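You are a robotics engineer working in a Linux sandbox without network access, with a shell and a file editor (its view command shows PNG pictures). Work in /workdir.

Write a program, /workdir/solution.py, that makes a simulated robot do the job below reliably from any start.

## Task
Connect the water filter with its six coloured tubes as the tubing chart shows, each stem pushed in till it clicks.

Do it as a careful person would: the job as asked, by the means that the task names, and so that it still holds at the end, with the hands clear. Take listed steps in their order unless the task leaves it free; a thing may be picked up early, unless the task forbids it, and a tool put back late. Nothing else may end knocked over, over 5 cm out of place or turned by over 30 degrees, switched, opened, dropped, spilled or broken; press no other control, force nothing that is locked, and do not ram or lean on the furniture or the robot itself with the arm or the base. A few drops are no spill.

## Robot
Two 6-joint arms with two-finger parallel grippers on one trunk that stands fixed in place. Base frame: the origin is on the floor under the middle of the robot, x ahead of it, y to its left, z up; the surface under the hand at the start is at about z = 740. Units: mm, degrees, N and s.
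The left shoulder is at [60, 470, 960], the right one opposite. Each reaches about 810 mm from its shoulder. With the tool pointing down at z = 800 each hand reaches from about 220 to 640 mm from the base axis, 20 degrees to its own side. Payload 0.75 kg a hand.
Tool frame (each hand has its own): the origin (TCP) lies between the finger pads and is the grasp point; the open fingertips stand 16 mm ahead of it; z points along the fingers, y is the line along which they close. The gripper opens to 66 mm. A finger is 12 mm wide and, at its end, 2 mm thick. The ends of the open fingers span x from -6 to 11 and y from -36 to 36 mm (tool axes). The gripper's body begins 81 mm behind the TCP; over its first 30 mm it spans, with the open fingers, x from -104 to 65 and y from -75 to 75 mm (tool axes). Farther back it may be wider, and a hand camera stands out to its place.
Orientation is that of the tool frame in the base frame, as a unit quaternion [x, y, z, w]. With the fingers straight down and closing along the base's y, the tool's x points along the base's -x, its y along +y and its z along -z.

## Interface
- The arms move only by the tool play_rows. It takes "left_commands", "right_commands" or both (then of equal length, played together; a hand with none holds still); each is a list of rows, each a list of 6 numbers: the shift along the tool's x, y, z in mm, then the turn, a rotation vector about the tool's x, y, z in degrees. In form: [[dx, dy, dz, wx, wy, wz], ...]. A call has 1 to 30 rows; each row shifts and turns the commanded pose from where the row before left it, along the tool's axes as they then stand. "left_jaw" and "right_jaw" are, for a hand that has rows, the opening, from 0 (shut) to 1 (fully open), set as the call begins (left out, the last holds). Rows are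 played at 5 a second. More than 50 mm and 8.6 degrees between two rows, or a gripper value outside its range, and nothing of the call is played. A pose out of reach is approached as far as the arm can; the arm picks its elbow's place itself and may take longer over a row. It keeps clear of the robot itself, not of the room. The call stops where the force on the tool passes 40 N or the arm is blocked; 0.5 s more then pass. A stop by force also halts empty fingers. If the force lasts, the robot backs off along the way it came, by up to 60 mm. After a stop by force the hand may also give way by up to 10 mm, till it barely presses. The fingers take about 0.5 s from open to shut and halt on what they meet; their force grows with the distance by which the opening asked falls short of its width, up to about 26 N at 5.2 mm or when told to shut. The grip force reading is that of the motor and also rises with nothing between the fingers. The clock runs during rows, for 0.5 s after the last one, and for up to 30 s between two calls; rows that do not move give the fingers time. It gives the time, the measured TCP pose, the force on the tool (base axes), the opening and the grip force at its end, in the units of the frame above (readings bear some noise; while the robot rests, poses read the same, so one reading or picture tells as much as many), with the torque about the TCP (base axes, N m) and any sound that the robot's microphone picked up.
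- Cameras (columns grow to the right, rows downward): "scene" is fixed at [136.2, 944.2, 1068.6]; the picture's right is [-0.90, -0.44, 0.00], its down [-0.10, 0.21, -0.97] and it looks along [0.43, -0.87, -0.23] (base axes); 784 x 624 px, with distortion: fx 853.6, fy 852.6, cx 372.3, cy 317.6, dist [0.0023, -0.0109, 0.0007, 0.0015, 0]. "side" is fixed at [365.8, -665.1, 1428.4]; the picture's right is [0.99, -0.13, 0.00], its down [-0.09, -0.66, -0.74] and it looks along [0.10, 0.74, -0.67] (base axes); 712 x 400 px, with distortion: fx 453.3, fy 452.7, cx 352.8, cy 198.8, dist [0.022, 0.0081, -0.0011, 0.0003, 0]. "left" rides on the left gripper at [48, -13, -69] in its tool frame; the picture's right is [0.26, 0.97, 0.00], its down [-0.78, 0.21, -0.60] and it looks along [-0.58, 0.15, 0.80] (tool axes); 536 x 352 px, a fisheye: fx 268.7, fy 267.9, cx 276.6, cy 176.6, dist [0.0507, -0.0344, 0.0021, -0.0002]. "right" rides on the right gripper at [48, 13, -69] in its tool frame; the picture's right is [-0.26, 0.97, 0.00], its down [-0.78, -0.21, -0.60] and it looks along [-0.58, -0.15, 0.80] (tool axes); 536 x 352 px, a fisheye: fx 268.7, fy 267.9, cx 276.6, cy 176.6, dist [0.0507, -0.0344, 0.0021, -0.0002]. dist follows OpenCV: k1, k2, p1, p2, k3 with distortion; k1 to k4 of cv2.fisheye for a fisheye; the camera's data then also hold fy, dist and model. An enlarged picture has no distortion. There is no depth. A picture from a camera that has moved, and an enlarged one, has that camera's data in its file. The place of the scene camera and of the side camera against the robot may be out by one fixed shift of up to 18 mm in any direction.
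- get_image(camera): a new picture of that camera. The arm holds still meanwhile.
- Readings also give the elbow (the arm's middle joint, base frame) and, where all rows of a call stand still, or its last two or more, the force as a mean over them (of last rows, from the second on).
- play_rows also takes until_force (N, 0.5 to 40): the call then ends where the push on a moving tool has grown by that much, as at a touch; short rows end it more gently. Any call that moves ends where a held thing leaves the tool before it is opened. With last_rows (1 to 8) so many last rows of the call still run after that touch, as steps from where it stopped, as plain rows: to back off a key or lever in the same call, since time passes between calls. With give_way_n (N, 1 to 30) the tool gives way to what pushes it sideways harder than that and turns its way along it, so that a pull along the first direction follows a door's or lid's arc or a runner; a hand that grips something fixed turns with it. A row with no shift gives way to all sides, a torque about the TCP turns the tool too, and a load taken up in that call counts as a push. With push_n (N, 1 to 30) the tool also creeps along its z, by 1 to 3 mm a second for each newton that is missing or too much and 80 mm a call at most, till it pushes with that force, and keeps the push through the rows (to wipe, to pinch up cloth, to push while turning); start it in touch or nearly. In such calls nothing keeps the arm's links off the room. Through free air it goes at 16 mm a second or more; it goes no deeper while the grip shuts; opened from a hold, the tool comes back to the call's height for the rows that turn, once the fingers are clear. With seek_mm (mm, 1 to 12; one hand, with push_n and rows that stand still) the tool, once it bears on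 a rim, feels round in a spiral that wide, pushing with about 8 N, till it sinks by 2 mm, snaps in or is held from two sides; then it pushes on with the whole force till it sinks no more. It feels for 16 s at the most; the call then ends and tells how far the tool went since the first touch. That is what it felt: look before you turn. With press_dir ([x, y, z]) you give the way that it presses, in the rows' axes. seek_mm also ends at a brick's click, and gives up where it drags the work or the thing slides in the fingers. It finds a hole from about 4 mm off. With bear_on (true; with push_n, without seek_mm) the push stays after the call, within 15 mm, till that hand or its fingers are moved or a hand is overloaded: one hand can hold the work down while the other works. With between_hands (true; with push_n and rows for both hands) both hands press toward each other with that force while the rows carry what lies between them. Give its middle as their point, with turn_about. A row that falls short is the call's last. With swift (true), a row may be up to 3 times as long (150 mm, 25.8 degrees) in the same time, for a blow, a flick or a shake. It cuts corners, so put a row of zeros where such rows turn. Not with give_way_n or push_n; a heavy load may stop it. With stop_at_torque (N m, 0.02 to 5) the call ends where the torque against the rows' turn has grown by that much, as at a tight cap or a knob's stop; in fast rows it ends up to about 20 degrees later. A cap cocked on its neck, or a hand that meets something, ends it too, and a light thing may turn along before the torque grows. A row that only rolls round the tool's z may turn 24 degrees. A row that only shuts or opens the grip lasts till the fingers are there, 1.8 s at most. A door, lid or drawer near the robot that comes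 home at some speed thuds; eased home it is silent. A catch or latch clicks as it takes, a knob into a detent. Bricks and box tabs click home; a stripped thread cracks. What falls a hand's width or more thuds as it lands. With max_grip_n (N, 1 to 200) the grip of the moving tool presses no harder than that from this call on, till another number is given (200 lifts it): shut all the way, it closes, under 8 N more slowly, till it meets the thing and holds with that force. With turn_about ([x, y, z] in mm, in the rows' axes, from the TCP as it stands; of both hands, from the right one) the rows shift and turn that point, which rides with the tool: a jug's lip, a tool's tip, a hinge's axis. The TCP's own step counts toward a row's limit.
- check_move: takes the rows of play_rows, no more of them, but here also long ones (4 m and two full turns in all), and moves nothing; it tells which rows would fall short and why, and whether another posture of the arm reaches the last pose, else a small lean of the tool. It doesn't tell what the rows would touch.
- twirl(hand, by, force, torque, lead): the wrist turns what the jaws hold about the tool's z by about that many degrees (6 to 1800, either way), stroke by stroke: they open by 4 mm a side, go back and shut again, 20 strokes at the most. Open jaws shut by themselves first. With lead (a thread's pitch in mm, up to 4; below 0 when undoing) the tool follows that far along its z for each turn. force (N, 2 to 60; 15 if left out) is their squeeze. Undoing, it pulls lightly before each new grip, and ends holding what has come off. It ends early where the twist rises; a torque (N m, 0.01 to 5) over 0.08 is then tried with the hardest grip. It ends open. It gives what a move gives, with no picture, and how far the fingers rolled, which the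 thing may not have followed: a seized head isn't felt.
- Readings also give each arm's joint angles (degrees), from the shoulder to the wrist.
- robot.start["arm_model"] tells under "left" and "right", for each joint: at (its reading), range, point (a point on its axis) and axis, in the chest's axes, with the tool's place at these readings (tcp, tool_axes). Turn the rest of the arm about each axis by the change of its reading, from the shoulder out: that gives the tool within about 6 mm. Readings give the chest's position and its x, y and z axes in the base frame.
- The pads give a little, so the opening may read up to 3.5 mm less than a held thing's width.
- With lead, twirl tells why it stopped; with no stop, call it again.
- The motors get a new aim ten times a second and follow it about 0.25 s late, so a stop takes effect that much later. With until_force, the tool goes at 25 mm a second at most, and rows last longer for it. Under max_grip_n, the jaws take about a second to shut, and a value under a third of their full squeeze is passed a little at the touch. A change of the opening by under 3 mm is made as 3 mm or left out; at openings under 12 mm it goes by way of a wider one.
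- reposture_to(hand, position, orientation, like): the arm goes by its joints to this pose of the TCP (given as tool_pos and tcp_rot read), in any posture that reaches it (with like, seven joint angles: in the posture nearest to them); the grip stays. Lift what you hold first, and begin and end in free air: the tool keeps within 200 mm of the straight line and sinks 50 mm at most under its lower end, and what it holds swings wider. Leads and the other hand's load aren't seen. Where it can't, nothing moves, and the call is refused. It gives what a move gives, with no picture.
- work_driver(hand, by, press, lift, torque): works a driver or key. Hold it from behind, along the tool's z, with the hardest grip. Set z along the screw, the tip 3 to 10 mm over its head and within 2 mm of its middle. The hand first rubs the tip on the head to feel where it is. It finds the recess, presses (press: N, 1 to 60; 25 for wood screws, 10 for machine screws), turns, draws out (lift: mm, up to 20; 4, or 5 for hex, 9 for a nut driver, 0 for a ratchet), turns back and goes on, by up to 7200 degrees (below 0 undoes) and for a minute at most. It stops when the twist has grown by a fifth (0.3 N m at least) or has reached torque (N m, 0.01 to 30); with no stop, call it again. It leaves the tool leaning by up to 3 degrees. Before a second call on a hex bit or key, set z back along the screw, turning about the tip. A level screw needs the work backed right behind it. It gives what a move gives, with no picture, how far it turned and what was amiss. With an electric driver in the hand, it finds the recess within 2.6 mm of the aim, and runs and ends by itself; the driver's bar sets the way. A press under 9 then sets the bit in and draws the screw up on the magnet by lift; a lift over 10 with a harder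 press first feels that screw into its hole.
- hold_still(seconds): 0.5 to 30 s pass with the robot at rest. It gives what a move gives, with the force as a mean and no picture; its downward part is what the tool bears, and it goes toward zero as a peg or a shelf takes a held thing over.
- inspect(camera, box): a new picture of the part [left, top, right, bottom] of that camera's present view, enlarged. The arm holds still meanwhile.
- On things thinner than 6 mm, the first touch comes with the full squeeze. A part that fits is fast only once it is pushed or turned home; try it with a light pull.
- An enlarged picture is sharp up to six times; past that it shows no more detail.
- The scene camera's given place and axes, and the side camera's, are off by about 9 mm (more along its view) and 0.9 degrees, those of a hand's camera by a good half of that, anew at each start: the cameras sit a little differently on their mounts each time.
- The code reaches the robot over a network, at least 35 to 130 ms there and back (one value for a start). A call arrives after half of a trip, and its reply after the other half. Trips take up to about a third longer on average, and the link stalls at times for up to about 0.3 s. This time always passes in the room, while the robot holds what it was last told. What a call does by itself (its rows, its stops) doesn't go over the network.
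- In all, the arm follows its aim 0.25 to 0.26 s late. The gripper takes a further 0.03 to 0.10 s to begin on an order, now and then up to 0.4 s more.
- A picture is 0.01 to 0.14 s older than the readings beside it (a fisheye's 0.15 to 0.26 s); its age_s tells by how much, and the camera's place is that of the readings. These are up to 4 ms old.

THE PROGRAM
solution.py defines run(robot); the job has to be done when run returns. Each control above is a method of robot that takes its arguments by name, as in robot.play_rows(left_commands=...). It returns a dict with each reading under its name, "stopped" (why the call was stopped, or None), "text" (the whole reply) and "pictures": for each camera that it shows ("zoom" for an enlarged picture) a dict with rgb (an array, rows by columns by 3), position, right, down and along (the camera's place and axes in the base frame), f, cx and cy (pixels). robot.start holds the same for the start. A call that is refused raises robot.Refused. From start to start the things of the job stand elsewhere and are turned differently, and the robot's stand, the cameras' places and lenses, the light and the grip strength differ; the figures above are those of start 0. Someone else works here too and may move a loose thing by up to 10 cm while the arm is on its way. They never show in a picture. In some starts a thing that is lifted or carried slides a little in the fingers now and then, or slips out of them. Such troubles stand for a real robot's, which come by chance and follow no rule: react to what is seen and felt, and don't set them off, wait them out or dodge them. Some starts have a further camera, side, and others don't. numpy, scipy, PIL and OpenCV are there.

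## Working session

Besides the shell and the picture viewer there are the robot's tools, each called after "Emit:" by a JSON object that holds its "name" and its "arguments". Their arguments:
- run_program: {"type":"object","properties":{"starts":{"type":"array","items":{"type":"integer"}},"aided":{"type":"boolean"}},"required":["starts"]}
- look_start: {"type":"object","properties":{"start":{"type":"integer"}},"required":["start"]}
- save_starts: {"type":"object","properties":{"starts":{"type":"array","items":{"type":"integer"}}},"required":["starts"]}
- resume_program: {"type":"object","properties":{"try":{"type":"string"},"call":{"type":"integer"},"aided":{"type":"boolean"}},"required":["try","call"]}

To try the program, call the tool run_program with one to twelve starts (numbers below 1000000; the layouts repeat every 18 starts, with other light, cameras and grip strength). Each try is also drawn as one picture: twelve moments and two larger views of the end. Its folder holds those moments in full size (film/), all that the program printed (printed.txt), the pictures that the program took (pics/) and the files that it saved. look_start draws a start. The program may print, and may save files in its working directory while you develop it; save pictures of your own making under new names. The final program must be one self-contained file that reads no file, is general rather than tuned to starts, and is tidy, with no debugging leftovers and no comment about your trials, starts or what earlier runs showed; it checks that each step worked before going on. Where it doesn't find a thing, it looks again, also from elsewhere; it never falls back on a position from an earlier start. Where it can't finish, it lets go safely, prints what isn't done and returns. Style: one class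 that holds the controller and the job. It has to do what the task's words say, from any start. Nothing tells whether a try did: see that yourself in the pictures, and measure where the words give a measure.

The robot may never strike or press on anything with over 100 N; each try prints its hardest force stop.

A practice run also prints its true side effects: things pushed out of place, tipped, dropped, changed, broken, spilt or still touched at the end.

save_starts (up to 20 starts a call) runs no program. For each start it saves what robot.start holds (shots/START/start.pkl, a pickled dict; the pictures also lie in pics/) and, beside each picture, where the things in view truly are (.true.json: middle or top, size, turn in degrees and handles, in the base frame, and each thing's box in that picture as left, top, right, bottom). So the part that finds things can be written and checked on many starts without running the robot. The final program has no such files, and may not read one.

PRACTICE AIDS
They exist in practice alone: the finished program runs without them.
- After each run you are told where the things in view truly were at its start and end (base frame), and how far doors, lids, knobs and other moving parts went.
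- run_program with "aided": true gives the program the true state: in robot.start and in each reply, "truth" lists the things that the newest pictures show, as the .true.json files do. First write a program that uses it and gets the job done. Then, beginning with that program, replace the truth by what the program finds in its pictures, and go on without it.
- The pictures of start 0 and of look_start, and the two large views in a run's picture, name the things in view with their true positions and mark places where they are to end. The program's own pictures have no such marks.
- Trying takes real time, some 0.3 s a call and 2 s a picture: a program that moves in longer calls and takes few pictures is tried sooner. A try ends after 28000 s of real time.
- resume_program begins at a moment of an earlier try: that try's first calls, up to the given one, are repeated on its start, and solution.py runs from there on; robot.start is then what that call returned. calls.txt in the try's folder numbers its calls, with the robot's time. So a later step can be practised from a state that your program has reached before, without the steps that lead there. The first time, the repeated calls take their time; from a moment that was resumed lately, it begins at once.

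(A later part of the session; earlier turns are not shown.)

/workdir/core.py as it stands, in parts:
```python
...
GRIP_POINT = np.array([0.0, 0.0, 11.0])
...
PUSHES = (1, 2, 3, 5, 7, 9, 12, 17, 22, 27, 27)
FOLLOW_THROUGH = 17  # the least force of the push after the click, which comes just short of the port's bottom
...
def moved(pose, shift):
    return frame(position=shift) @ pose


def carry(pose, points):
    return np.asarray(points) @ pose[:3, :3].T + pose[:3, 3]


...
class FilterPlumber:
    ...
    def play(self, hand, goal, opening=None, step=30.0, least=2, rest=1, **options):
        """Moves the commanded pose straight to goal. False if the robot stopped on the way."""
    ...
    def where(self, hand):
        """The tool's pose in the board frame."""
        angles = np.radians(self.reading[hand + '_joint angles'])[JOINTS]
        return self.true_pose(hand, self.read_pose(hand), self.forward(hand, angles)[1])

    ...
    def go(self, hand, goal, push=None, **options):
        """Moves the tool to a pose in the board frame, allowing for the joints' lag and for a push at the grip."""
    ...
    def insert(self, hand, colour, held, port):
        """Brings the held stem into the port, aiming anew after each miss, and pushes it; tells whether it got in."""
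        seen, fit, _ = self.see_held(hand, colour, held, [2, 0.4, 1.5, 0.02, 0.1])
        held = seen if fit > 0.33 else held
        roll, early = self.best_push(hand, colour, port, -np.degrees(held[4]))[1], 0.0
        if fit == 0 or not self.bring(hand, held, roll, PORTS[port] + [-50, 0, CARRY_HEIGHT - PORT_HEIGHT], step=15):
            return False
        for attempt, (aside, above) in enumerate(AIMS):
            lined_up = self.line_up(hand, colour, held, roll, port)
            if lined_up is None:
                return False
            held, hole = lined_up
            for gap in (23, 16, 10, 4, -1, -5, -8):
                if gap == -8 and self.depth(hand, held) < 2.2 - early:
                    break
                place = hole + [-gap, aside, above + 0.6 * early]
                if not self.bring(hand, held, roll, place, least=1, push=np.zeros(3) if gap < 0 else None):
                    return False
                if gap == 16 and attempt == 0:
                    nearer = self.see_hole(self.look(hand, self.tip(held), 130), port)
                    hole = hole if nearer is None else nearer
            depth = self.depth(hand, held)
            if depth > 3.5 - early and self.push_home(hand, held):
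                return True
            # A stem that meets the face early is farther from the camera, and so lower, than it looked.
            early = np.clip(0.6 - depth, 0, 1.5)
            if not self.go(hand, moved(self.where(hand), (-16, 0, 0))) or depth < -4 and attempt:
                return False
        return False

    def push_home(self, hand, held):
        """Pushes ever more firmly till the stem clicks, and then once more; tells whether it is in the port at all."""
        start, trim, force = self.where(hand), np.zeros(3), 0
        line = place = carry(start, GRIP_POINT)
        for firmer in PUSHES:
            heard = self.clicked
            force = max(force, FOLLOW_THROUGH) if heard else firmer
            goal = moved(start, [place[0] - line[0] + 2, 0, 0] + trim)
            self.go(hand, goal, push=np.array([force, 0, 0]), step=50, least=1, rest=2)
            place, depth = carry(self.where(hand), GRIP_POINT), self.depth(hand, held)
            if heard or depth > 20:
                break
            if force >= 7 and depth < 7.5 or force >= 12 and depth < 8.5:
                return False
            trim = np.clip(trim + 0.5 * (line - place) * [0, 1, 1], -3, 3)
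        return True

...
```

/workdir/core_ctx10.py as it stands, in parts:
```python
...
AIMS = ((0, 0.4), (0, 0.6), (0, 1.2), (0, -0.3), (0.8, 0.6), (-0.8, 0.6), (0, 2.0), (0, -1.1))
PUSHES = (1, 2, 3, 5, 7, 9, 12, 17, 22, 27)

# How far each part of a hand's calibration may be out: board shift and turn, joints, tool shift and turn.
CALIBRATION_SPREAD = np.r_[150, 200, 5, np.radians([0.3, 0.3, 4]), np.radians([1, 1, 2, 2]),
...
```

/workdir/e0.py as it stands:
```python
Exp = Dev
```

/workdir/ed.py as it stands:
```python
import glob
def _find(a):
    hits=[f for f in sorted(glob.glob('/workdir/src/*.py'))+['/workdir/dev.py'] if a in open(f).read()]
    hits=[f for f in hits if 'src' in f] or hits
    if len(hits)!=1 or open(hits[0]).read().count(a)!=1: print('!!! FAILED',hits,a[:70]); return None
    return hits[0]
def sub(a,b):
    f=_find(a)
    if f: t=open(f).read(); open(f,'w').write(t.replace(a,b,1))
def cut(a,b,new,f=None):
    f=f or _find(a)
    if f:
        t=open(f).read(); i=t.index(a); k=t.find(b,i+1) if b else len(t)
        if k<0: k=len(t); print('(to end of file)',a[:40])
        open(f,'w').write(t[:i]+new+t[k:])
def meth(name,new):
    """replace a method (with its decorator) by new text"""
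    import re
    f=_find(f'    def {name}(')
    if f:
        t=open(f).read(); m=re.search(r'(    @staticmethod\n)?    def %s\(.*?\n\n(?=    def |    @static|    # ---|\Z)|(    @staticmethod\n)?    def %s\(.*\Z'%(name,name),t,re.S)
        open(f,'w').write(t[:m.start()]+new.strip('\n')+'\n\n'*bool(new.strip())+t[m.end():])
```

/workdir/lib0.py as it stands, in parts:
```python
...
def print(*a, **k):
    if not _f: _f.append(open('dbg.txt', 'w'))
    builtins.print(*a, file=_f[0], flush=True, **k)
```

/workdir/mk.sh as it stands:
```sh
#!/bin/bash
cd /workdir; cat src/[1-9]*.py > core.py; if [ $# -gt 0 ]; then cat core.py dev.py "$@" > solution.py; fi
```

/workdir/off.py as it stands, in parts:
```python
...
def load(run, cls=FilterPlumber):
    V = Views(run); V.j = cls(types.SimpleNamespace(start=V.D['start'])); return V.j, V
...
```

Emit:
{"name": "run_program", "arguments": {"starts": [1010,1011,48,66,70,64,65,77], "aided": true}}

```text
start 1010: the program ran to its end; ended at 1218 s after 946 calls; force stops 11, the hardest at 40 N; side effects: none; picture: runs/044_start1010/film.png
truly, at the start (base frame, mm): red tube middle [347.0, 108.0, 744.0]; red stem plug middle [406.0, 190.0, 747.0], turned -54.0 degrees; red stem plug middle [433.0, 156.0, 747.0], turned -43.0 degrees; white tube middle [267.0, 308.0, 744.0]; white stem plug middle [371.0, 302.0, 747.0], turned -113.0 degrees; white stem plug middle [345.0, 239.0, 747.0], turned -113.0 degrees; green tube middle [323.0, -217.0, 746.0]; green stem plug middle [411.0, -164.0, 748.0], turned -78.0 degrees; green stem plug middle [427.0, -229.0, 748.0], turned -78.0 degrees; blue tube middle [328.0, -51.0, 746.0]; blue stem plug middle [410.0, 15.0, 752.0], turned 143.0 degrees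; blue stem plug middle [429.0, -2.0, 750.0], turned 105.0 degrees; black tube middle [387.0, -162.0, 744.0]; black stem plug middle [484.0, -125.0, 747.0], turned -88.0 degrees; black stem plug middle [486.0, -193.0, 747.0], turned -88.0 degrees; yellow tube middle [372.0, -437.0, 752.0]
truly, at the end (base frame, mm): red tube middle [420.0, 228.0, 773.0]; red stem plug middle [517.0, 270.0, 785.0], turned -90.0 degrees; red stem plug middle [517.0, 185.0, 785.0], turned -90.0 degrees; white tube middle [420.0, 98.0, 773.0]; white stem plug middle [517.0, 135.0, 785.0], turned -90.0 degrees; white stem plug middle [517.0, 65.0, 785.0], turned -90.0 degrees; green tube middle [420.0, -20.0, 773.0]; green stem plug middle [517.0, 15.0, 785.0], turned -91.0 degrees; green stem plug middle [517.0, -55.0, 785.0], turned -90.0 degrees; blue tube middle [416.0, -215.0, 773.0]; blue stem plug middle [517.0, -320.0, 785.0], turned 89.0 degrees; blue stem plug middle [517.0, -105.0, 785.0], turned 90.0 degrees; black tube middle [420.0, -191.0, 771.0]; black stem plug middle [517.0, -155.0, 785.0], turned -90.0 degrees; black stem plug middle [517.0, -235.0, 785.0], turned -90.0 degrees; yellow tube middle [419.0, -414.0, 766.0]
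seated 11 steps 16

start 1011: the program ran to its end; ended at 1425 s after 1082 calls; force stops 23, the hardest at 46 N; side effects: none; picture: runs/044_start1011/film.png
truly, at the start (base frame, mm): red tube middle [405.0, 309.0, 754.0]; red stem plug middle [503.0, 295.0, 747.0], turned -115.0 degrees; red stem plug middle [475.0, 233.0, 747.0], turned -115.0 degrees; white tube middle [339.0, 310.0, 744.0]; white stem plug middle [413.0, 384.0, 747.0], turned -64.0 degrees; white stem plug middle [442.0, 323.0, 747.0], turned -64.0 degrees; green tube middle [393.0, 19.0, 744.0]; green stem plug middle [496.0, 23.0, 747.0], turned -107.0 degrees; green stem plug middle [478.0, -38.0, 747.0], turned -105.0 degrees; blue tube middle [343.0, 117.0, 746.0]; blue stem plug middle [425.0, 186.0, 750.0], turned 141.0 degrees; blue stem plug middle [447.0, 150.0, 747.0], turned 100.0 degrees; black tube middle [355.0, -135.0, 744.0]; black stem plug middle [458.0, -120.0, 747.0], turned -102.0 degrees; black stem plug middle [445.0, -187.0, 747.0], turned -101.0 degrees; yellow tube middle [435.0, -350.0, 752.0]
truly, at the end (base frame, mm): red tube middle [471.0, 334.0, 782.0]; red stem plug middle [567.0, 370.0, 785.0], turned -90.0 degrees; red stem plug middle [567.0, 285.0, 785.0], turned -90.0 degrees; white tube middle [470.0, 199.0, 774.0]; white stem plug middle [567.0, 235.0, 785.0], turned -90.0 degrees; white stem plug middle [567.0, 165.0, 785.0], turned -90.0 degrees; green tube middle [470.0, 76.0, 774.0]; green stem plug middle [567.0, 115.0, 785.0], turned -90.0 degrees; green stem plug middle [567.0, 45.0, 785.0], turned -90.0 degrees; blue tube middle [465.0, -116.0, 774.0]; blue stem plug middle [567.0, -220.0, 785.0], turned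 89.0 degrees; blue stem plug middle [567.0, -5.0, 785.0], turned 92.0 degrees; black tube middle [470.0, -90.0, 773.0]; black stem plug middle [567.0, -55.0, 785.0], turned -90.0 degrees; black stem plug middle [567.0, -135.0, 785.0], turned -90.0 degrees; yellow tube middle [470.0, -310.0, 765.0]
seated 11 steps 19

start 48: the program ran to its end; ended at 1223 s after 933 calls; force stops 12, the hardest at 40 N; side effects: none; picture: runs/044_start48/film.png
truly, at the start (base frame, mm): red tube middle [318.0, 402.0, 744.0]; red stem plug middle [421.0, 389.0, 747.0], turned -116.0 degrees; red stem plug middle [391.0, 328.0, 747.0], turned -116.0 degrees; white tube middle [390.0, 433.0, 748.0]; white stem plug middle [461.0, 499.0, 747.0], turned -57.0 degrees; white stem plug middle [498.0, 442.0, 747.0], turned -57.0 degrees; green tube middle [416.0, 75.0, 744.0]; green stem plug middle [512.0, 114.0, 747.0], turned -87.0 degrees; green stem plug middle [515.0, 47.0, 747.0], turned -87.0 degrees; blue tube middle [364.0, 257.0, 744.0]; blue stem plug middle [480.0, 283.0, 747.0], turned -94.0 degrees; blue stem plug middle [475.0, 215.0, 747.0], turned -94.0 degrees; black tube middle [372.0, -79.0, 744.0]; black stem plug middle [464.0, -30.0, 747.0], turned -81.0 degrees; black stem plug middle [474.0, -97.0, 747.0], turned -81.0 degrees; yellow tube middle [432.0, -227.0, 752.0]
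truly, at the end (base frame, mm): red tube middle [470.0, 427.0, 773.0]; red stem plug middle [567.0, 470.0, 785.0], turned -90.0 degrees; red stem plug middle [567.0, 385.0, 785.0], turned -90.0 degrees; white tube middle [472.0, 316.0, 776.0]; white stem plug middle [567.0, 335.0, 785.0], turned -90.0 degrees; white stem plug middle [567.0, 265.0, 785.0], turned -90.0 degrees; green tube middle [470.0, 179.0, 774.0]; green stem plug middle [567.0, 215.0, 785.0], turned -90.0 degrees; green stem plug middle [567.0, 145.0, 785.0], turned -90.0 degrees; blue tube middle [466.0, -11.0, 765.0]; blue stem plug middle [567.0, 95.0, 785.0], turned -90.0 degrees; blue stem plug middle [567.0, -120.0, 785.0], turned -91.0 degrees; black tube middle [470.0, 5.0, 772.0]; black stem plug middle [567.0, 45.0, 785.0], turned -90.0 degrees; black stem plug middle [567.0, -35.0, 785.0], turned -89.0 degrees; yellow tube middle [469.0, -213.0, 766.0]
seated 11 steps 17

start 66: the program ran to its end; ended at 1415 s after 1039 calls; force stops 16, the hardest at 48 N; side effects: none; picture: runs/044_start66/film.png
truly, at the start (base frame, mm): red tube middle [318.0, 402.0, 744.0]; red stem plug middle [421.0, 389.0, 747.0], turned -116.0 degrees; red stem plug middle [391.0, 328.0, 747.0], turned -116.0 degrees; white tube middle [390.0, 433.0, 748.0]; white stem plug middle [461.0, 499.0, 747.0], turned -57.0 degrees; white stem plug middle [498.0, 442.0, 747.0], turned -57.0 degrees; green tube middle [416.0, 75.0, 744.0]; green stem plug middle [512.0, 114.0, 747.0], turned -87.0 degrees; green stem plug middle [515.0, 47.0, 747.0], turned -87.0 degrees; blue tube middle [364.0, 257.0, 744.0]; blue stem plug middle [480.0, 283.0, 747.0], turned -94.0 degrees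; blue stem plug middle [475.0, 215.0, 747.0], turned -94.0 degrees; black tube middle [372.0, -79.0, 744.0]; black stem plug middle [464.0, -30.0, 747.0], turned -81.0 degrees; black stem plug middle [474.0, -97.0, 747.0], turned -81.0 degrees; yellow tube middle [432.0, -227.0, 752.0]
truly, at the end (base frame, mm): red tube middle [470.0, 426.0, 773.0]; red stem plug middle [567.0, 470.0, 785.0], turned -90.0 degrees; red stem plug middle [567.0, 385.0, 785.0], turned -90.0 degrees; white tube middle [472.0, 317.0, 777.0]; white stem plug middle [567.0, 335.0, 785.0], turned -90.0 degrees; white stem plug middle [567.0, 265.0, 785.0], turned -90.0 degrees; green tube middle [470.0, 178.0, 773.0]; green stem plug middle [567.0, 215.0, 785.0], turned -89.0 degrees; green stem plug middle [567.0, 145.0, 785.0], turned -90.0 degrees; blue tube middle [466.0, -11.0, 765.0]; blue stem plug middle [567.0, 95.0, 785.0], turned -90.0 degrees; blue stem plug middle [567.0, -120.0, 785.0], turned -91.0 degrees; black tube middle [470.0, 5.0, 773.0]; black stem plug middle [567.0, 45.0, 785.0], turned -90.0 degrees; black stem plug middle [567.0, -35.0, 785.0], turned -89.0 degrees; yellow tube middle [470.0, -213.0, 765.0]
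seated 11 steps 18

start 70: the program ran to its end; ended at 1270 s after 966 calls; force stops 15, the hardest at 43 N; side effects: none; picture: runs/044_start70/film.png
truly, at the start (base frame, mm): red tube middle [388.0, 276.0, 744.0]; red stem plug middle [492.0, 276.0, 747.0], turned -109.0 degrees; red stem plug middle [469.0, 212.0, 747.0], turned -109.0 degrees; white tube middle [344.0, 382.0, 744.0]; white stem plug middle [440.0, 421.0, 747.0], turned -87.0 degrees; white stem plug middle [443.0, 353.0, 747.0], turned -87.0 degrees; green tube middle [354.0, -41.0, 746.0]; green stem plug middle [420.0, 33.0, 747.0], turned -62.0 degrees; green stem plug middle [449.0, -8.0, 753.0], turned -52.0 degrees; blue tube middle [386.0, 82.0, 744.0]; blue stem plug middle [488.0, 142.0, 747.0], turned -76.0 degrees; blue stem plug middle [504.0, 76.0, 747.0], turned -76.0 degrees; black tube middle [415.0, -49.0, 744.0]; black stem plug middle [518.0, -56.0, 747.0], turned -114.0 degrees; black stem plug middle [492.0, -119.0, 747.0], turned -113.0 degrees; yellow tube middle [418.0, -336.0, 752.0]
truly, at the end (base frame, mm): red tube middle [470.0, 326.0, 773.0]; red stem plug middle [567.0, 370.0, 785.0], turned -89.0 degrees; red stem plug middle [567.0, 285.0, 785.0], turned -90.0 degrees; white tube middle [470.0, 198.0, 773.0]; white stem plug middle [567.0, 235.0, 785.0], turned -90.0 degrees; white stem plug middle [567.0, 165.0, 785.0], turned -90.0 degrees; green tube middle [470.0, 76.0, 774.0]; green stem plug middle [567.0, 115.0, 785.0], turned -90.0 degrees; green stem plug middle [567.0, 45.0, 785.0], turned -90.0 degrees; blue tube middle [465.0, -112.0, 769.0]; blue stem plug middle [567.0, -5.0, 785.0], turned -88.0 degrees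; blue stem plug middle [567.0, -220.0, 785.0], turned -90.0 degrees; black tube middle [470.0, -94.0, 774.0]; black stem plug middle [567.0, -55.0, 785.0], turned -89.0 degrees; black stem plug middle [567.0, -135.0, 785.0], turned -90.0 degrees; yellow tube middle [469.0, -315.0, 766.0]
seated 11 steps 18

start 64: the program ran to its end; ended at 1600 s after 1201 calls; force stops 11, the hardest at 40 N; side effects: none; picture: runs/044_start64/film.png
truly, at the start (base frame, mm): red tube middle [262.0, 223.0, 744.0]; red stem plug middle [361.0, 255.0, 747.0], turned -91.0 degrees; red stem plug middle [359.0, 187.0, 747.0], turned -91.0 degrees; white tube middle [307.0, 391.0, 744.0]; white stem plug middle [404.0, 427.0, 747.0], turned -89.0 degrees; white stem plug middle [406.0, 359.0, 747.0], turned -89.0 degrees; green tube middle [252.0, -12.0, 744.0]; green stem plug middle [338.0, 46.0, 747.0], turned -75.0 degrees; green stem plug middle [355.0, -19.0, 747.0], turned -75.0 degrees; blue tube middle [307.0, 33.0, 745.0]; blue stem plug middle [422.0, 65.0, 747.0], turned -91.0 degrees; blue stem plug middle [419.0, -3.0, 747.0], turned -90.0 degrees; black tube middle [322.0, -202.0, 744.0]; black stem plug middle [403.0, -137.0, 747.0], turned -70.0 degrees; black stem plug middle [426.0, -201.0, 747.0], turned -70.0 degrees; yellow tube middle [320.0, -354.0, 752.0]
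truly, at the end (base frame, mm): red tube middle [370.0, 328.0, 773.0]; red stem plug middle [467.0, 370.0, 785.0], turned -89.0 degrees; red stem plug middle [467.0, 285.0, 785.0], turned -90.0 degrees; white tube middle [370.0, 199.0, 773.0]; white stem plug middle [467.0, 235.0, 785.0], turned -90.0 degrees; white stem plug middle [467.0, 165.0, 785.0], turned -90.0 degrees; green tube middle [370.0, 79.0, 773.0]; green stem plug middle [467.0, 115.0, 785.0], turned -89.0 degrees; green stem plug middle [467.0, 45.0, 785.0], turned -90.0 degrees; blue tube middle [366.0, -114.0, 769.0]; blue stem plug middle [467.0, -5.0, 785.0], turned -89.0 degrees; blue stem plug middle [467.0, -220.0, 785.0], turned -91.0 degrees; black tube middle [371.0, -91.0, 769.0]; black stem plug middle [467.0, -55.0, 785.0], turned -90.0 degrees; black stem plug middle [467.0, -135.0, 785.0], turned -90.0 degrees; yellow tube middle [369.0, -314.0, 765.0]
seated 11 steps 21

start 65: the program ran to its end; ended at 1300 s after 990 calls; force stops 12, the hardest at 40 N; side effects: none; picture: runs/044_start65/film.png
truly, at the start (base frame, mm): red tube middle [428.0, 165.0, 748.0]; red stem plug middle [510.0, 224.0, 747.0], turned -72.0 degrees; red stem plug middle [531.0, 159.0, 747.0], turned -72.0 degrees; white tube middle [397.0, 319.0, 744.0]; white stem plug middle [489.0, 366.0, 747.0], turned -82.0 degrees; white stem plug middle [498.0, 299.0, 747.0], turned -82.0 degrees; green tube middle [370.0, 49.0, 744.0]; green stem plug middle [474.0, 48.0, 747.0], turned -110.0 degrees; green stem plug middle [452.0, -16.0, 747.0], turned -109.0 degrees; blue tube middle [318.0, 163.0, 744.0]; blue stem plug middle [436.0, 174.0, 747.0], turned -102.0 degrees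; blue stem plug middle [422.0, 108.0, 747.0], turned -102.0 degrees; black tube middle [401.0, -200.0, 744.0]; black stem plug middle [487.0, -141.0, 747.0], turned -75.0 degrees; black stem plug middle [504.0, -207.0, 747.0], turned -75.0 degrees; yellow tube middle [428.0, -365.0, 752.0]
truly, at the end (base frame, mm): red tube middle [470.0, 331.0, 778.0]; red stem plug middle [567.0, 370.0, 785.0], turned -90.0 degrees; red stem plug middle [567.0, 285.0, 785.0], turned -90.0 degrees; white tube middle [470.0, 199.0, 773.0]; white stem plug middle [567.0, 235.0, 785.0], turned -90.0 degrees; white stem plug middle [567.0, 165.0, 785.0], turned -90.0 degrees; green tube middle [470.0, 77.0, 774.0]; green stem plug middle [567.0, 115.0, 785.0], turned -90.0 degrees; green stem plug middle [567.0, 45.0, 785.0], turned -90.0 degrees; blue tube middle [465.0, -111.0, 768.0]; blue stem plug middle [567.0, -5.0, 785.0], turned -88.0 degrees; blue stem plug middle [567.0, -220.0, 785.0], turned -91.0 degrees; black tube middle [470.0, -94.0, 774.0]; black stem plug middle [567.0, -55.0, 785.0], turned -89.0 degrees; black stem plug middle [567.0, -135.0, 785.0], turned -90.0 degrees; yellow tube middle [470.0, -312.0, 765.0]
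seated 11 steps 18

start 77: the program ran to its end; ended at 1709 s after 1262 calls; force stops 13, the hardest at 40 N; side effects: none; picture: runs/044_start77/film.png
truly, at the start (base frame, mm): red tube middle [331.0, 371.0, 744.0]; red stem plug middle [431.0, 345.0, 747.0], turned -124.0 degrees; red stem plug middle [393.0, 288.0, 747.0], turned -124.0 degrees; white tube middle [248.0, 399.0, 745.0]; white stem plug middle [352.0, 435.0, 747.0], turned -89.0 degrees; white stem plug middle [339.0, 345.0, 748.0], turned -100.0 degrees; green tube middle [421.0, 85.0, 744.0]; green stem plug middle [524.0, 98.0, 747.0], turned -102.0 degrees; green stem plug middle [511.0, 31.0, 747.0], turned -102.0 degrees; blue tube middle [379.0, 123.0, 746.0]; blue stem plug middle [462.0, 203.0, 748.0], turned -60.0 degrees; blue stem plug middle [474.0, 179.0, 748.0], turned -45.0 degrees; black tube middle [314.0, 4.0, 744.0]; black stem plug middle [413.0, 20.0, 747.0], turned -100.0 degrees; black stem plug middle [410.0, -28.0, 747.0], turned -91.0 degrees; yellow tube middle [439.0, -278.0, 752.0]
truly, at the end (base frame, mm): red tube middle [470.0, 378.0, 773.0]; red stem plug middle [567.0, 420.0, 785.0], turned -90.0 degrees; red stem plug middle [567.0, 335.0, 785.0], turned -90.0 degrees; white tube middle [470.0, 249.0, 773.0]; white stem plug middle [567.0, 285.0, 785.0], turned -90.0 degrees; white stem plug middle [567.0, 215.0, 785.0], turned -90.0 degrees; green tube middle [470.0, 127.0, 775.0]; green stem plug middle [567.0, 165.0, 785.0], turned -89.0 degrees; green stem plug middle [567.0, 95.0, 785.0], turned -90.0 degrees; blue tube middle [467.0, -56.0, 770.0]; blue stem plug middle [567.0, 45.0, 785.0], turned -92.0 degrees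; blue stem plug middle [567.0, -170.0, 785.0], turned -91.0 degrees; black tube middle [470.0, -54.0, 778.0]; black stem plug middle [567.0, -5.0, 785.0], turned -89.0 degrees; black stem plug middle [567.0, -85.0, 785.0], turned -89.0 degrees; yellow tube middle [470.0, -260.0, 764.0]
seated 11 steps 22
```

```bash
cd /workdir && python3 sum.py runs/044_* | cut -c1-330; grep -h -A2 CLICK runs/044_start1010/dbg.txt runs/044_start70/dbg.txt | grep -v "^--\|STEP\|RESULT" | cut -c1-110 | head -70; python3 - <<'E'
import pickle,glob,numpy as np
F=[];st=0;n=0
for d in sorted(glob.glob('runs/03[5-7]_*')):
    D=pickle.load(open(d+'/D.pkl','rb'))
    for name,k,r in D['calls']:
        if 'snap' in r['text']:
            h='left' if 'left_commands' in k else 'right'; n+=1
            if r['stopped']: st+=1
            else: F.append(np.linalg.norm(r[h+'_force']))
print(n,st,np.percentile(F,[5,25,50,75,95]))
E
```

```text
044_start1010 0:mblu-300 1:mred150 2:mgre-180(w-)U 3:mgre-180 4:YEL10S 5:BLA7x3S 6:BLA8S 7:BLU9x2S 8:BLU6x2S 9:GRE5x2S 10:GRE4S 11:WHI3x2S 12:WHI2x2S 13:RED1S 14:RED0S 15:-
044_start1011 0:mred135 1:mwhi0 2:mgre-120 3:mblu-300 4:YEL10S 5:BLA7S 6:BLA8S 7:BLU9S 8:blu6x3(push)S 9:BLU6S 10:GRE5S 11:GRE4S 12:whi3x2(enter) 13:mwhi0 14:WHI3S 15:WHI2S 16:RED1S 17:RED0S 18:-
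044_start48 0:mblu-270 1:mwhi45 2:mred150 3:mgre-150 4:YEL10x2S 5:BLA7S 6:BLA8S 7:sblu9 8:BLU9S 9:BLU6S 10:GRE5S 11:GRE4S 12:WHI3S 13:WHI2S 14:RED1S 15:RED0S 16:-
044_start64 0:mred135 1:mblu-240 2:mgre-105 3:mblu-300 4:mgre-150 5:YEL10S 6:BLA7x6S 7:BLA8S 8:BLU9S 9:blu6(nofit) 10:blu6x2(push)S 11:BLU6 12:GRE5x2S 13:GRE4 14:WHI3S 15:WHI2 16:red1(held) 17:mred135 18:RED1 19:RED0S 20:-
044_start65 0:mred135 1:mwhi0 2:mgre-105 3:mblu-300 4:YEL10S 5:BLA7S 6:BLA8S 7:blu9(nofit)U 8:sblu9 9:BLU9S 10:BLU6S 11:GRE5x2S 12:GRE4S 13:WHI3x2S 14:WHI2S 15:RED1S 16:RED0S 17:-
044_start66 0:mblu-270 1:mwhi45 2:mred150(w-)S 3:mred150 4:mgre-150 5:YEL10S 6:BLA7S 7:BLA8S 8:sblu9 9:BLU9S 10:BLU6S 11:GRE5S 12:GRE4S 13:WHI3x5S 14:WHI2S 15:RED1S 16:RED0S 17:-
044_start70 0:mred135 1:mgre-150 2:mbla-465 3:YEL10S 4:bla7(push)S 5:BLA7 6:bla8(held)ST 7:BLA8S 8:sblu9 9:BLU9S 10:BLU6x2S 11:GRE5S 12:GRE4x2S 13:WHI3S 14:WHI2S 15:RED1S 16:RED0 17:-
044_start77 0:mbla-465 1:mblu-465 2:mgre-195 3:mblu-345 4:mgre-195 5:mblu-345 6:mwhi-210 7:mred135 8:mwhi-15 9:YEL10S 10:BLA7S 11:BLA8S 12:blu9(push)S 13:BLU9S 14:BLU6 15:GRE5S 16:GRE4S 17:WHI3S 18:WHI2 19:RED1S 20:RED0 21:-
      push 12 tip 17.1 -0.2 -0.4 grip 11.5 -0.0 -0.1 F -28 -3 0 CLICK
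   STOP 311 stopped in row 3 (right hand): the force on the tool passed its limit at 40 N (the readings are fr
      push 17 tip 17.1 -0.3 -0.9 grip 11.4 -0.1 -0.4 F -39 -4 1 CLICK
      push 17 tip 17.8 0.1 -0.9 grip 12.0 0.4 -0.1 F -29 -9 -2 CLICK
   STOP 388 stopped in row 3 (right hand): the force on the tool passed its limit at 40 N (the readings are fr
      push 17 tip 18.1 -0.2 -0.9 grip 12.2 0.4 -0.1 F -36 -12 1 CLICK
      push 9 tip 19.1 -0.3 -1.8 grip 12.6 0.3 -0.0 F -24 -9 0 CLICK
   STOP 441 stopped in row 3 (right hand): the force on the tool passed its limit at 40 N (the readings are fr
      push 17 tip 19.3 -0.4 -2.2 grip 12.8 0.4 -0.2 F -37 -10 1 CLICK
      push 7 tip 15.7 -0.4 -0.1 grip 7.5 0.1 -0.1 F -21 -5 3 CLICK
   STOP 503 stopped in row 3 (right hand): the force on the tool passed its limit at 40 N (the readings are fr
      push 17 tip 16.3 -0.5 -0.3 grip 8.2 0.1 -0.2 F -37 -7 3 CLICK
      push 17 tip 17.0 0.2 -0.1 grip 10.8 0.0 0.0 F -32 -12 -1 CLICK
   STOP 569 stopped in row 3 (right hand): the force on the tool passed its limit at 40 N (the readings are fr
      push 17 tip 17.0 -0.1 -0.3 grip 10.8 -0.1 0.0 F -37 -17 1 CLICK
      push 17 tip 15.4 0.5 0.1 grip 10.2 0.4 0.1 F -31 -14 0 CLICK
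   STOP 634 stopped in row 3 (right hand): the force on the tool passed its limit at 40 N (the readings are fr
      push 17 tip 16.5 0.4 0.0 grip 11.2 0.4 0.1 F -36 -16 2 CLICK
      push 9 tip 16.0 0.7 -0.9 grip 10.1 0.4 0.1 F -26 16 4 CLICK
   STOP 686 stopped in row 3 (left hand): the force on the tool passed its limit at 40 N (the readings are fro
      push 17 tip 17.1 -0.0 -1.2 grip 11.1 -0.3 -0.0 F -35 19 4 CLICK
      push 17 tip 16.3 1.0 1.2 grip 11.4 1.1 1.1 F -31 14 3 CLICK
   STOP 751 stopped in row 2 (left hand): the force on the tool passed its limit at 40 N (the readings are fro
      push 17 tip 16.2 0.2 0.9 grip 11.3 0.4 0.9 F 10 -10 4 CLICK
      push 17 tip 15.9 0.1 0.4 grip 10.9 -0.1 0.3 F -37 19 4 CLICK
      push 17 tip 15.9 0.9 0.3 grip 10.9 0.8 0.5 F -33 14 1 CLICK
      push 12 tip 16.0 0.2 0.1 grip 10.6 0.1 -0.1 F -30 12 3 CLICK
   STOP 870 stopped in row 3 (left hand): the force on the tool passed its limit at 40 N (the readings are fro
      push 17 tip 16.1 -0.5 -0.4 grip 10.7 -0.4 -0.4 F -38 15 2 CLICK
      push 17 tip 16.3 0.8 -0.7 grip 10.7 0.5 0.4 F -29 6 0 CLICK
   STOP 925 stopped in row 3 (left hand): the force on the tool passed its limit at 40 N (the readings are fro
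      push 17 tip 16.7 0.0 -1.8 grip 11.1 -0.3 -0.5 F -39 11 4 CLICK
      push 22 tip 19.7 -0.3 0.3 grip 13.8 0.3 0.5 F -42 -8 -0 CLICK
   STOP 273 stopped in row 3 (right hand): the force on the tool passed its limit at 40 N (the readings are fr
      push 22 tip 22.6 -0.2 0.5 grip 16.7 0.4 0.7 F -37 -7 1 CLICK
      push 7 tip 17.5 -0.6 -0.5 grip 1.2 0.5 -1.0 F -26 -12 4 CLICK
      push 17 tip 18.7 -0.7 -0.0 grip 2.4 0.4 -0.6 F -35 -11 2 CLICK
      push 9 tip 18.0 -0.3 -1.4 grip 12.3 -0.4 0.0 F -25 -11 0 CLICK
   STOP 453 stopped in row 3 (right hand): the force on the tool passed its limit at 40 N (the readings are fr
      push 17 tip 19.8 0.1 -1.5 grip 14.0 -0.0 0.0 F -39 -15 1 CLICK
      push 9 tip 18.1 0.1 -1.1 grip 11.4 0.2 0.2 F -25 -8 2 CLICK
   STOP 541 stopped in row 3 (right hand): the force on the tool passed its limit at 40 N (the readings are fr
      push 17 tip 18.2 0.2 -1.2 grip 11.5 0.4 0.2 F -38 -10 2 CLICK
      push 7 tip 16.5 0.6 -0.8 grip 9.2 0.2 -0.4 F -24 -13 5 CLICK
   STOP 608 stopped in row 3 (right hand): the force on the tool passed its limit at 40 N (the readings are fr
      push 17 tip 17.3 0.8 -0.8 grip 10.1 0.3 -0.4 F -38 -17 5 CLICK
      push 17 tip 18.0 -0.7 -1.0 grip 12.2 0.0 0.1 F -33 9 4 CLICK
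   STOP 662 stopped in row 2 (left hand): the force on the tool passed its limit at 40 N (the readings are fro
      push 17 tip 18.3 -1.0 -1.4 grip 12.4 -0.1 -0.2 F 1 0 3 CLICK
      push 12 tip 17.1 -0.4 -0.7 grip 10.4 0.1 -0.4 F -24 6 0 CLICK
   STOP 730 stopped in row 3 (left hand): the force on the tool passed its limit at 40 N (the readings are fro
      push 17 tip 17.4 -0.5 -1.2 grip 10.7 -0.1 -0.8 F -38 14 -0 CLICK
      push 12 tip 16.6 0.1 -0.6 grip 10.0 -0.2 0.2 F -26 9 3 CLICK
   STOP 784 stopped in row 3 (left hand): the force on the tool passed its limit at 40 N (the readings are fro
      push 17 tip 17.6 -0.0 -1.1 grip 11.1 -0.2 -0.2 F -40 14 3 CLICK
      push 9 tip 16.6 0.1 -0.2 grip 9.6 0.0 0.1 F -23 7 1 CLICK
   STOP 837 stopped in row 3 (left hand): the force on the tool passed its limit at 40 N (the readings are fro
      push 17 tip 18.0 0.4 -0.6 grip 11.0 0.4 -0.2 F -37 10 1 CLICK
      push 12 tip 17.3 -0.0 0.4 grip 11.7 0.2 -0.3 F -25 5 -0 CLICK
   STOP 891 stopped in row 3 (left hand): the force on the tool passed its limit at 40 N (the readings are fro
      push 17 tip 18.0 0.0 -0.3 grip 12.4 0.2 -0.7 F -38 8 1 CLICK
      push 12 tip 15.5 0.2 -0.0 grip 9.7 0.0 0.4 F -28 3 0 CLICK
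      push 17 tip 18.7 0.2 0.3 grip 12.8 -0.0 0.5 F -38 4 1 CLICK
352 63 [18.30076571 25.89169751 29.76541617 33.88524753 37.31677048]
```

```bash
cd /workdir && rm -rf src && cp -r src_ctx10 src && cat > e_.py <<'E'
from ed import *
sub("PUSHES = (1, 2, 3, 5, 7, 9, 12, 17, 22, 27)\n",
    "PUSHES = (1, 2, 3, 5, 7, 9, 12, 17, 22, 27)\nFOLLOW_THROUGH = 1.6  # from where a stem clicks to the bottom of its port\n")
meth('push_home', '''    def push_home(self, hand, held):
        """Pushes along the port's axis, ever more firmly, till the stem clicks; tells whether it is in at all."""
        start, trim = self.where(hand), np.zeros(3)
        line = place = carry(start, GRIP_POINT)
        for force in PUSHES:
            goal = moved(start, [place[0] - line[0] + 2, 0, 0] + trim)
            if self.go(hand, goal, push=np.array([force, 0, 0]), step=50, least=1, rest=2) and self.clicked:
                self.play(hand, moved(self.aim[hand], (FOLLOW_THROUGH, 0, 0)), least=1, rest=2)
            place, depth = carry(self.where(hand), GRIP_POINT), self.depth(hand, held)
            if self.clicked or depth > 20:
                break
            if force >= 7 and depth < 7.5 or force >= 12 and depth < 8.5:
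                return False
            trim = np.clip(trim + 0.5 * (line - place) * [0, 1, 1], -3, 3)
        return True
''')
E
python3 e_.py && ./mk.sh e0.py && diff core_ctx10.py core.py; awk 'length>120' core.py | wc -l
```

```text
64a65
> FOLLOW_THROUGH = 1.6  # from where a stem clicks to the bottom of its port
1289c1290,1291
<             self.go(hand, goal, push=np.array([force, 0, 0]), step=50, least=1, rest=2)
---
>             if self.go(hand, goal, push=np.array([force, 0, 0]), step=50, least=1, rest=2) and self.clicked:
>                 self.play(hand, moved(self.aim[hand], (FOLLOW_THROUGH, 0, 0)), least=1, rest=2)
0
```

Emit:
{"name": "run_program", "arguments": {"starts": [1010,1011,48,66,70,64], "aided": true}}

```text
start 1010: the program ran to its end; ended at 1230 s after 902 calls; force stops 1, the hardest at 40 N; side effects: none; picture: runs/045_start1010/film.png
truly, at the start (base frame, mm): red tube middle [347.0, 108.0, 744.0]; red stem plug middle [406.0, 190.0, 747.0], turned -54.0 degrees; red stem plug middle [433.0, 156.0, 747.0], turned -43.0 degrees; white tube middle [267.0, 308.0, 744.0]; white stem plug middle [371.0, 302.0, 747.0], turned -113.0 degrees; white stem plug middle [345.0, 239.0, 747.0], turned -113.0 degrees; green tube middle [323.0, -217.0, 746.0]; green stem plug middle [411.0, -164.0, 748.0], turned -78.0 degrees; green stem plug middle [427.0, -229.0, 748.0], turned -78.0 degrees; blue tube middle [328.0, -51.0, 746.0]; blue stem plug middle [410.0, 15.0, 752.0], turned 143.0 degrees; blue stem plug middle [429.0, -2.0, 750.0], turned 105.0 degrees; black tube middle [387.0, -162.0, 744.0]; black stem plug middle [484.0, -125.0, 747.0], turned -88.0 degrees; black stem plug middle [486.0, -193.0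, 747.0], turned -88.0 degrees; yellow tube middle [372.0, -437.0, 752.0]
truly, at the end (base frame, mm): red tube middle [420.0, 226.0, 773.0]; red stem plug middle [517.0, 270.0, 785.0], turned -89.0 degrees; red stem plug middle [517.0, 185.0, 785.0], turned -90.0 degrees; white tube middle [420.0, 98.0, 773.0]; white stem plug middle [517.0, 135.0, 785.0], turned -90.0 degrees; white stem plug middle [517.0, 65.0, 785.0], turned -90.0 degrees; green tube middle [420.0, -21.0, 773.0]; green stem plug middle [517.0, 15.0, 785.0], turned -91.0 degrees; green stem plug middle [517.0, -55.0, 785.0], turned -90.0 degrees; blue tube middle [415.0, -213.0, 777.0]; blue stem plug middle [517.0, -320.0, 785.0], turned 89.0 degrees; blue stem plug middle [517.0, -105.0, 785.0], turned 91.0 degrees; black tube middle [420.0, -195.0, 771.0]; black stem plug middle [517.0, -155.0, 785.0], turned -89.0 degrees; black stem plug middle [517.0, -235.0, 785.0], turned -90.0 degrees; yellow tube middle [419.0, -414.0, 765.0]
seated 11 steps 16

start 1011: the program ran to its end; ended at 1226 s after 892 calls; force stops 5, the hardest at 40 N; side effects: none; picture: runs/045_start1011/film.png
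truly, at the start (base frame, mm): red tube middle [405.0, 309.0, 754.0]; red stem plug middle [503.0, 295.0, 747.0], turned -115.0 degrees; red stem plug middle [475.0, 233.0, 747.0], turned -115.0 degrees; white tube middle [339.0, 310.0, 744.0]; white stem plug middle [413.0, 384.0, 747.0], turned -64.0 degrees; white stem plug middle [442.0, 323.0, 747.0], turned -64.0 degrees; green tube middle [393.0, 19.0, 744.0]; green stem plug middle [496.0, 23.0, 747.0], turned -107.0 degrees; green stem plug middle [478.0, -38.0, 747.0], turned -105.0 degrees; blue tube middle [343.0, 117.0, 746.0]; blue stem plug middle [425.0, 186.0, 750.0], turned 141.0 degrees; blue stem plug middle [447.0, 150.0, 747.0], turned 100.0 degrees; black tube middle [355.0, -135.0, 744.0]; black stem plug middle [458.0, -120.0, 747.0], turned -102.0 degrees; black stem plug middle [445.0, -187.0, 747.0], turned -101.0 degrees; yellow tube middle [435.0, -350.0, 752.0]
truly, at the end (base frame, mm): red tube middle [471.0, 334.0, 783.0]; red stem plug middle [567.0, 370.0, 785.0], turned -90.0 degrees; red stem plug middle [567.0, 285.0, 785.0], turned -90.0 degrees; white tube middle [470.0, 198.0, 774.0]; white stem plug middle [567.0, 235.0, 785.0], turned -89.0 degrees; white stem plug middle [567.0, 165.0, 785.0], turned -90.0 degrees; green tube middle [470.0, 77.0, 774.0]; green stem plug middle [567.0, 115.0, 785.0], turned -90.0 degrees; green stem plug middle [566.0, 45.0, 785.0], turned -90.0 degrees; blue tube middle [465.0, -115.0, 774.0]; blue stem plug middle [567.0, -220.0, 785.0], turned 89.0 degrees; blue stem plug middle [567.0, -5.0, 785.0], turned 91.0 degrees; black tube middle [470.0, -88.0, 773.0]; black stem plug middle [566.0, -55.0, 785.0], turned -89.0 degrees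; black stem plug middle [567.0, -135.0, 785.0], turned -90.0 degrees; yellow tube middle [470.0, -310.0, 765.0]
seated 11 steps 16

start 48: the program ran to its end; ended at 1483 s after 1079 calls; force stops 5, the hardest at 40 N; side effects: none; picture: runs/045_start48/film.png
truly, at the start (base frame, mm): red tube middle [318.0, 402.0, 744.0]; red stem plug middle [421.0, 389.0, 747.0], turned -116.0 degrees; red stem plug middle [391.0, 328.0, 747.0], turned -116.0 degrees; white tube middle [390.0, 433.0, 748.0]; white stem plug middle [461.0, 499.0, 747.0], turned -57.0 degrees; white stem plug middle [498.0, 442.0, 747.0], turned -57.0 degrees; green tube middle [416.0, 75.0, 744.0]; green stem plug middle [512.0, 114.0, 747.0], turned -87.0 degrees; green stem plug middle [515.0, 47.0, 747.0], turned -87.0 degrees; blue tube middle [364.0, 257.0, 744.0]; blue stem plug middle [480.0, 283.0, 747.0], turned -94.0 degrees; blue stem plug middle [475.0, 215.0, 747.0], turned -94.0 degrees; black tube middle [372.0, -79.0, 744.0]; black stem plug middle [464.0, -30.0, 747.0], turned -81.0 degrees; black stem plug middle [474.0, -97.0, 747.0], turned -81.0 degrees; yellow tube middle [432.0, -227.0, 752.0]
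truly, at the end (base frame, mm): red tube middle [470.0, 427.0, 773.0]; red stem plug middle [567.0, 470.0, 785.0], turned -90.0 degrees; red stem plug middle [567.0, 385.0, 785.0], turned -90.0 degrees; white tube middle [472.0, 315.0, 773.0]; white stem plug middle [567.0, 335.0, 785.0], turned -90.0 degrees; white stem plug middle [567.0, 265.0, 785.0], turned -90.0 degrees; green tube middle [470.0, 179.0, 774.0]; green stem plug middle [567.0, 215.0, 785.0], turned -90.0 degrees; green stem plug middle [567.0, 145.0, 785.0], turned -90.0 degrees; blue tube middle [466.0, -12.0, 765.0]; blue stem plug middle [567.0, 95.0, 785.0], turned -90.0 degrees; blue stem plug middle [567.0, -120.0, 785.0], turned -91.0 degrees; black tube middle [470.0, 4.0, 772.0]; black stem plug middle [567.0, 45.0, 785.0], turned -90.0 degrees; black stem plug middle [567.0, -35.0, 785.0], turned -89.0 degrees; yellow tube middle [469.0, -213.0, 766.0]
seated 11 steps 19

start 66: the program ran to its end; ended at 1417 s after 986 calls; force stops 6, the hardest at 40 N; side effects: none; picture: runs/045_start66/film.png
truly, at the start (base frame, mm): red tube middle [318.0, 402.0, 744.0]; red stem plug middle [421.0, 389.0, 747.0], turned -116.0 degrees; red stem plug middle [391.0, 328.0, 747.0], turned -116.0 degrees; white tube middle [390.0, 433.0, 748.0]; white stem plug middle [461.0, 499.0, 747.0], turned -57.0 degrees; white stem plug middle [498.0, 442.0, 747.0], turned -57.0 degrees; green tube middle [416.0, 75.0, 744.0]; green stem plug middle [512.0, 114.0, 747.0], turned -87.0 degrees; green stem plug middle [515.0, 47.0, 747.0], turned -87.0 degrees; blue tube middle [364.0, 257.0, 744.0]; blue stem plug middle [480.0, 283.0, 747.0], turned -94.0 degrees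; blue stem plug middle [475.0, 215.0, 747.0], turned -94.0 degrees; black tube middle [372.0, -79.0, 744.0]; black stem plug middle [464.0, -30.0, 747.0], turned -81.0 degrees; black stem plug middle [474.0, -97.0, 747.0], turned -81.0 degrees; yellow tube middle [432.0, -227.0, 752.0]
truly, at the end (base frame, mm): red tube middle [470.0, 426.0, 773.0]; red stem plug middle [567.0, 470.0, 785.0], turned -90.0 degrees; red stem plug middle [567.0, 385.0, 785.0], turned -90.0 degrees; white tube middle [472.0, 315.0, 772.0]; white stem plug middle [567.0, 335.0, 785.0], turned -90.0 degrees; white stem plug middle [567.0, 265.0, 785.0], turned -90.0 degrees; green tube middle [470.0, 179.0, 773.0]; green stem plug middle [567.0, 215.0, 785.0], turned -90.0 degrees; green stem plug middle [567.0, 145.0, 785.0], turned -90.0 degrees; blue tube middle [466.0, -11.0, 765.0]; blue stem plug middle [567.0, 95.0, 785.0], turned -90.0 degrees; blue stem plug middle [567.0, -120.0, 785.0], turned -91.0 degrees; black tube middle [470.0, 6.0, 773.0]; black stem plug middle [567.0, 45.0, 785.0], turned -90.0 degrees; black stem plug middle [567.0, -35.0, 785.0], turned -89.0 degrees; yellow tube middle [470.0, -213.0, 765.0]
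seated 11 steps 18

start 70: the program ran to its end; ended at 1126 s after 827 calls; force stops 2, the hardest at 40 N; side effects: none; picture: runs/045_start70/film.png
truly, at the start (base frame, mm): red tube middle [388.0, 276.0, 744.0]; red stem plug middle [492.0, 276.0, 747.0], turned -109.0 degrees; red stem plug middle [469.0, 212.0, 747.0], turned -109.0 degrees; white tube middle [344.0, 382.0, 744.0]; white stem plug middle [440.0, 421.0, 747.0], turned -87.0 degrees; white stem plug middle [443.0, 353.0, 747.0], turned -87.0 degrees; green tube middle [354.0, -41.0, 746.0]; green stem plug middle [420.0, 33.0, 747.0], turned -62.0 degrees; green stem plug middle [449.0, -8.0, 753.0], turned -52.0 degrees; blue tube middle [386.0, 82.0, 744.0]; blue stem plug middle [488.0, 142.0, 747.0], turned -76.0 degrees; blue stem plug middle [504.0, 76.0, 747.0], turned -76.0 degrees; black tube middle [415.0, -49.0, 744.0]; black stem plug middle [518.0, -56.0, 747.0], turned -114.0 degrees; black stem plug middle [492.0, -119.0, 747.0], turned -113.0 degrees; yellow tube middle [418.0, -336.0, 752.0]
truly, at the end (base frame, mm): red tube middle [470.0, 327.0, 774.0]; red stem plug middle [567.0, 370.0, 785.0], turned -90.0 degrees; red stem plug middle [567.0, 285.0, 785.0], turned -90.0 degrees; white tube middle [470.0, 197.0, 773.0]; white stem plug middle [567.0, 235.0, 785.0], turned -89.0 degrees; white stem plug middle [567.0, 165.0, 785.0], turned -90.0 degrees; green tube middle [470.0, 76.0, 774.0]; green stem plug middle [567.0, 115.0, 785.0], turned -89.0 degrees; green stem plug middle [567.0, 45.0, 785.0], turned -90.0 degrees; blue tube middle [466.0, -114.0, 770.0]; blue stem plug middle [567.0, -5.0, 785.0], turned -88.0 degrees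; blue stem plug middle [567.0, -220.0, 785.0], turned -90.0 degrees; black tube middle [470.0, -88.0, 772.0]; black stem plug middle [567.0, -55.0, 785.0], turned -90.0 degrees; black stem plug middle [567.0, -135.0, 785.0], turned -90.0 degrees; yellow tube middle [469.0, -315.0, 766.0]
seated 11 steps 15

start 64: the program ran to its end; ended at 1473 s after 1107 calls; force stops 4, the hardest at 40 N; side effects: none; picture: runs/045_start64/film.png
truly, at the start (base frame, mm): red tube middle [262.0, 223.0, 744.0]; red stem plug middle [361.0, 255.0, 747.0], turned -91.0 degrees; red stem plug middle [359.0, 187.0, 747.0], turned -91.0 degrees; white tube middle [307.0, 391.0, 744.0]; white stem plug middle [404.0, 427.0, 747.0], turned -89.0 degrees; white stem plug middle [406.0, 359.0, 747.0], turned -89.0 degrees; green tube middle [252.0, -12.0, 744.0]; green stem plug middle [338.0, 46.0, 747.0], turned -75.0 degrees; green stem plug middle [355.0, -19.0, 747.0], turned -75.0 degrees; blue tube middle [307.0, 33.0, 745.0]; blue stem plug middle [422.0, 65.0, 747.0], turned -91.0 degrees; blue stem plug middle [419.0, -3.0, 747.0], turned -90.0 degrees; black tube middle [322.0, -202.0, 744.0]; black stem plug middle [403.0, -137.0, 747.0], turned -70.0 degrees; black stem plug middle [426.0, -201.0, 747.0], turned -70.0 degrees; yellow tube middle [320.0, -354.0, 752.0]
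truly, at the end (base frame, mm): red tube middle [370.0, 327.0, 774.0]; red stem plug middle [467.0, 370.0, 785.0], turned -90.0 degrees; red stem plug middle [467.0, 285.0, 785.0], turned -90.0 degrees; white tube middle [369.0, 198.0, 774.0]; white stem plug middle [465.0, 235.0, 785.0], turned -90.0 degrees; white stem plug middle [467.0, 165.0, 785.0], turned -90.0 degrees; green tube middle [370.0, 78.0, 773.0]; green stem plug middle [467.0, 115.0, 785.0], turned -89.0 degrees; green stem plug middle [467.0, 45.0, 785.0], turned -90.0 degrees; blue tube middle [366.0, -113.0, 769.0]; blue stem plug middle [467.0, -5.0, 785.0], turned -89.0 degrees; blue stem plug middle [467.0, -220.0, 785.0], turned -91.0 degrees; black tube middle [370.0, -91.0, 772.0]; black stem plug middle [467.0, -55.0, 785.0], turned -90.0 degrees; black stem plug middle [467.0, -135.0, 785.0], turned -90.0 degrees; yellow tube middle [370.0, -314.0, 766.0]
seated 11 steps 17
```

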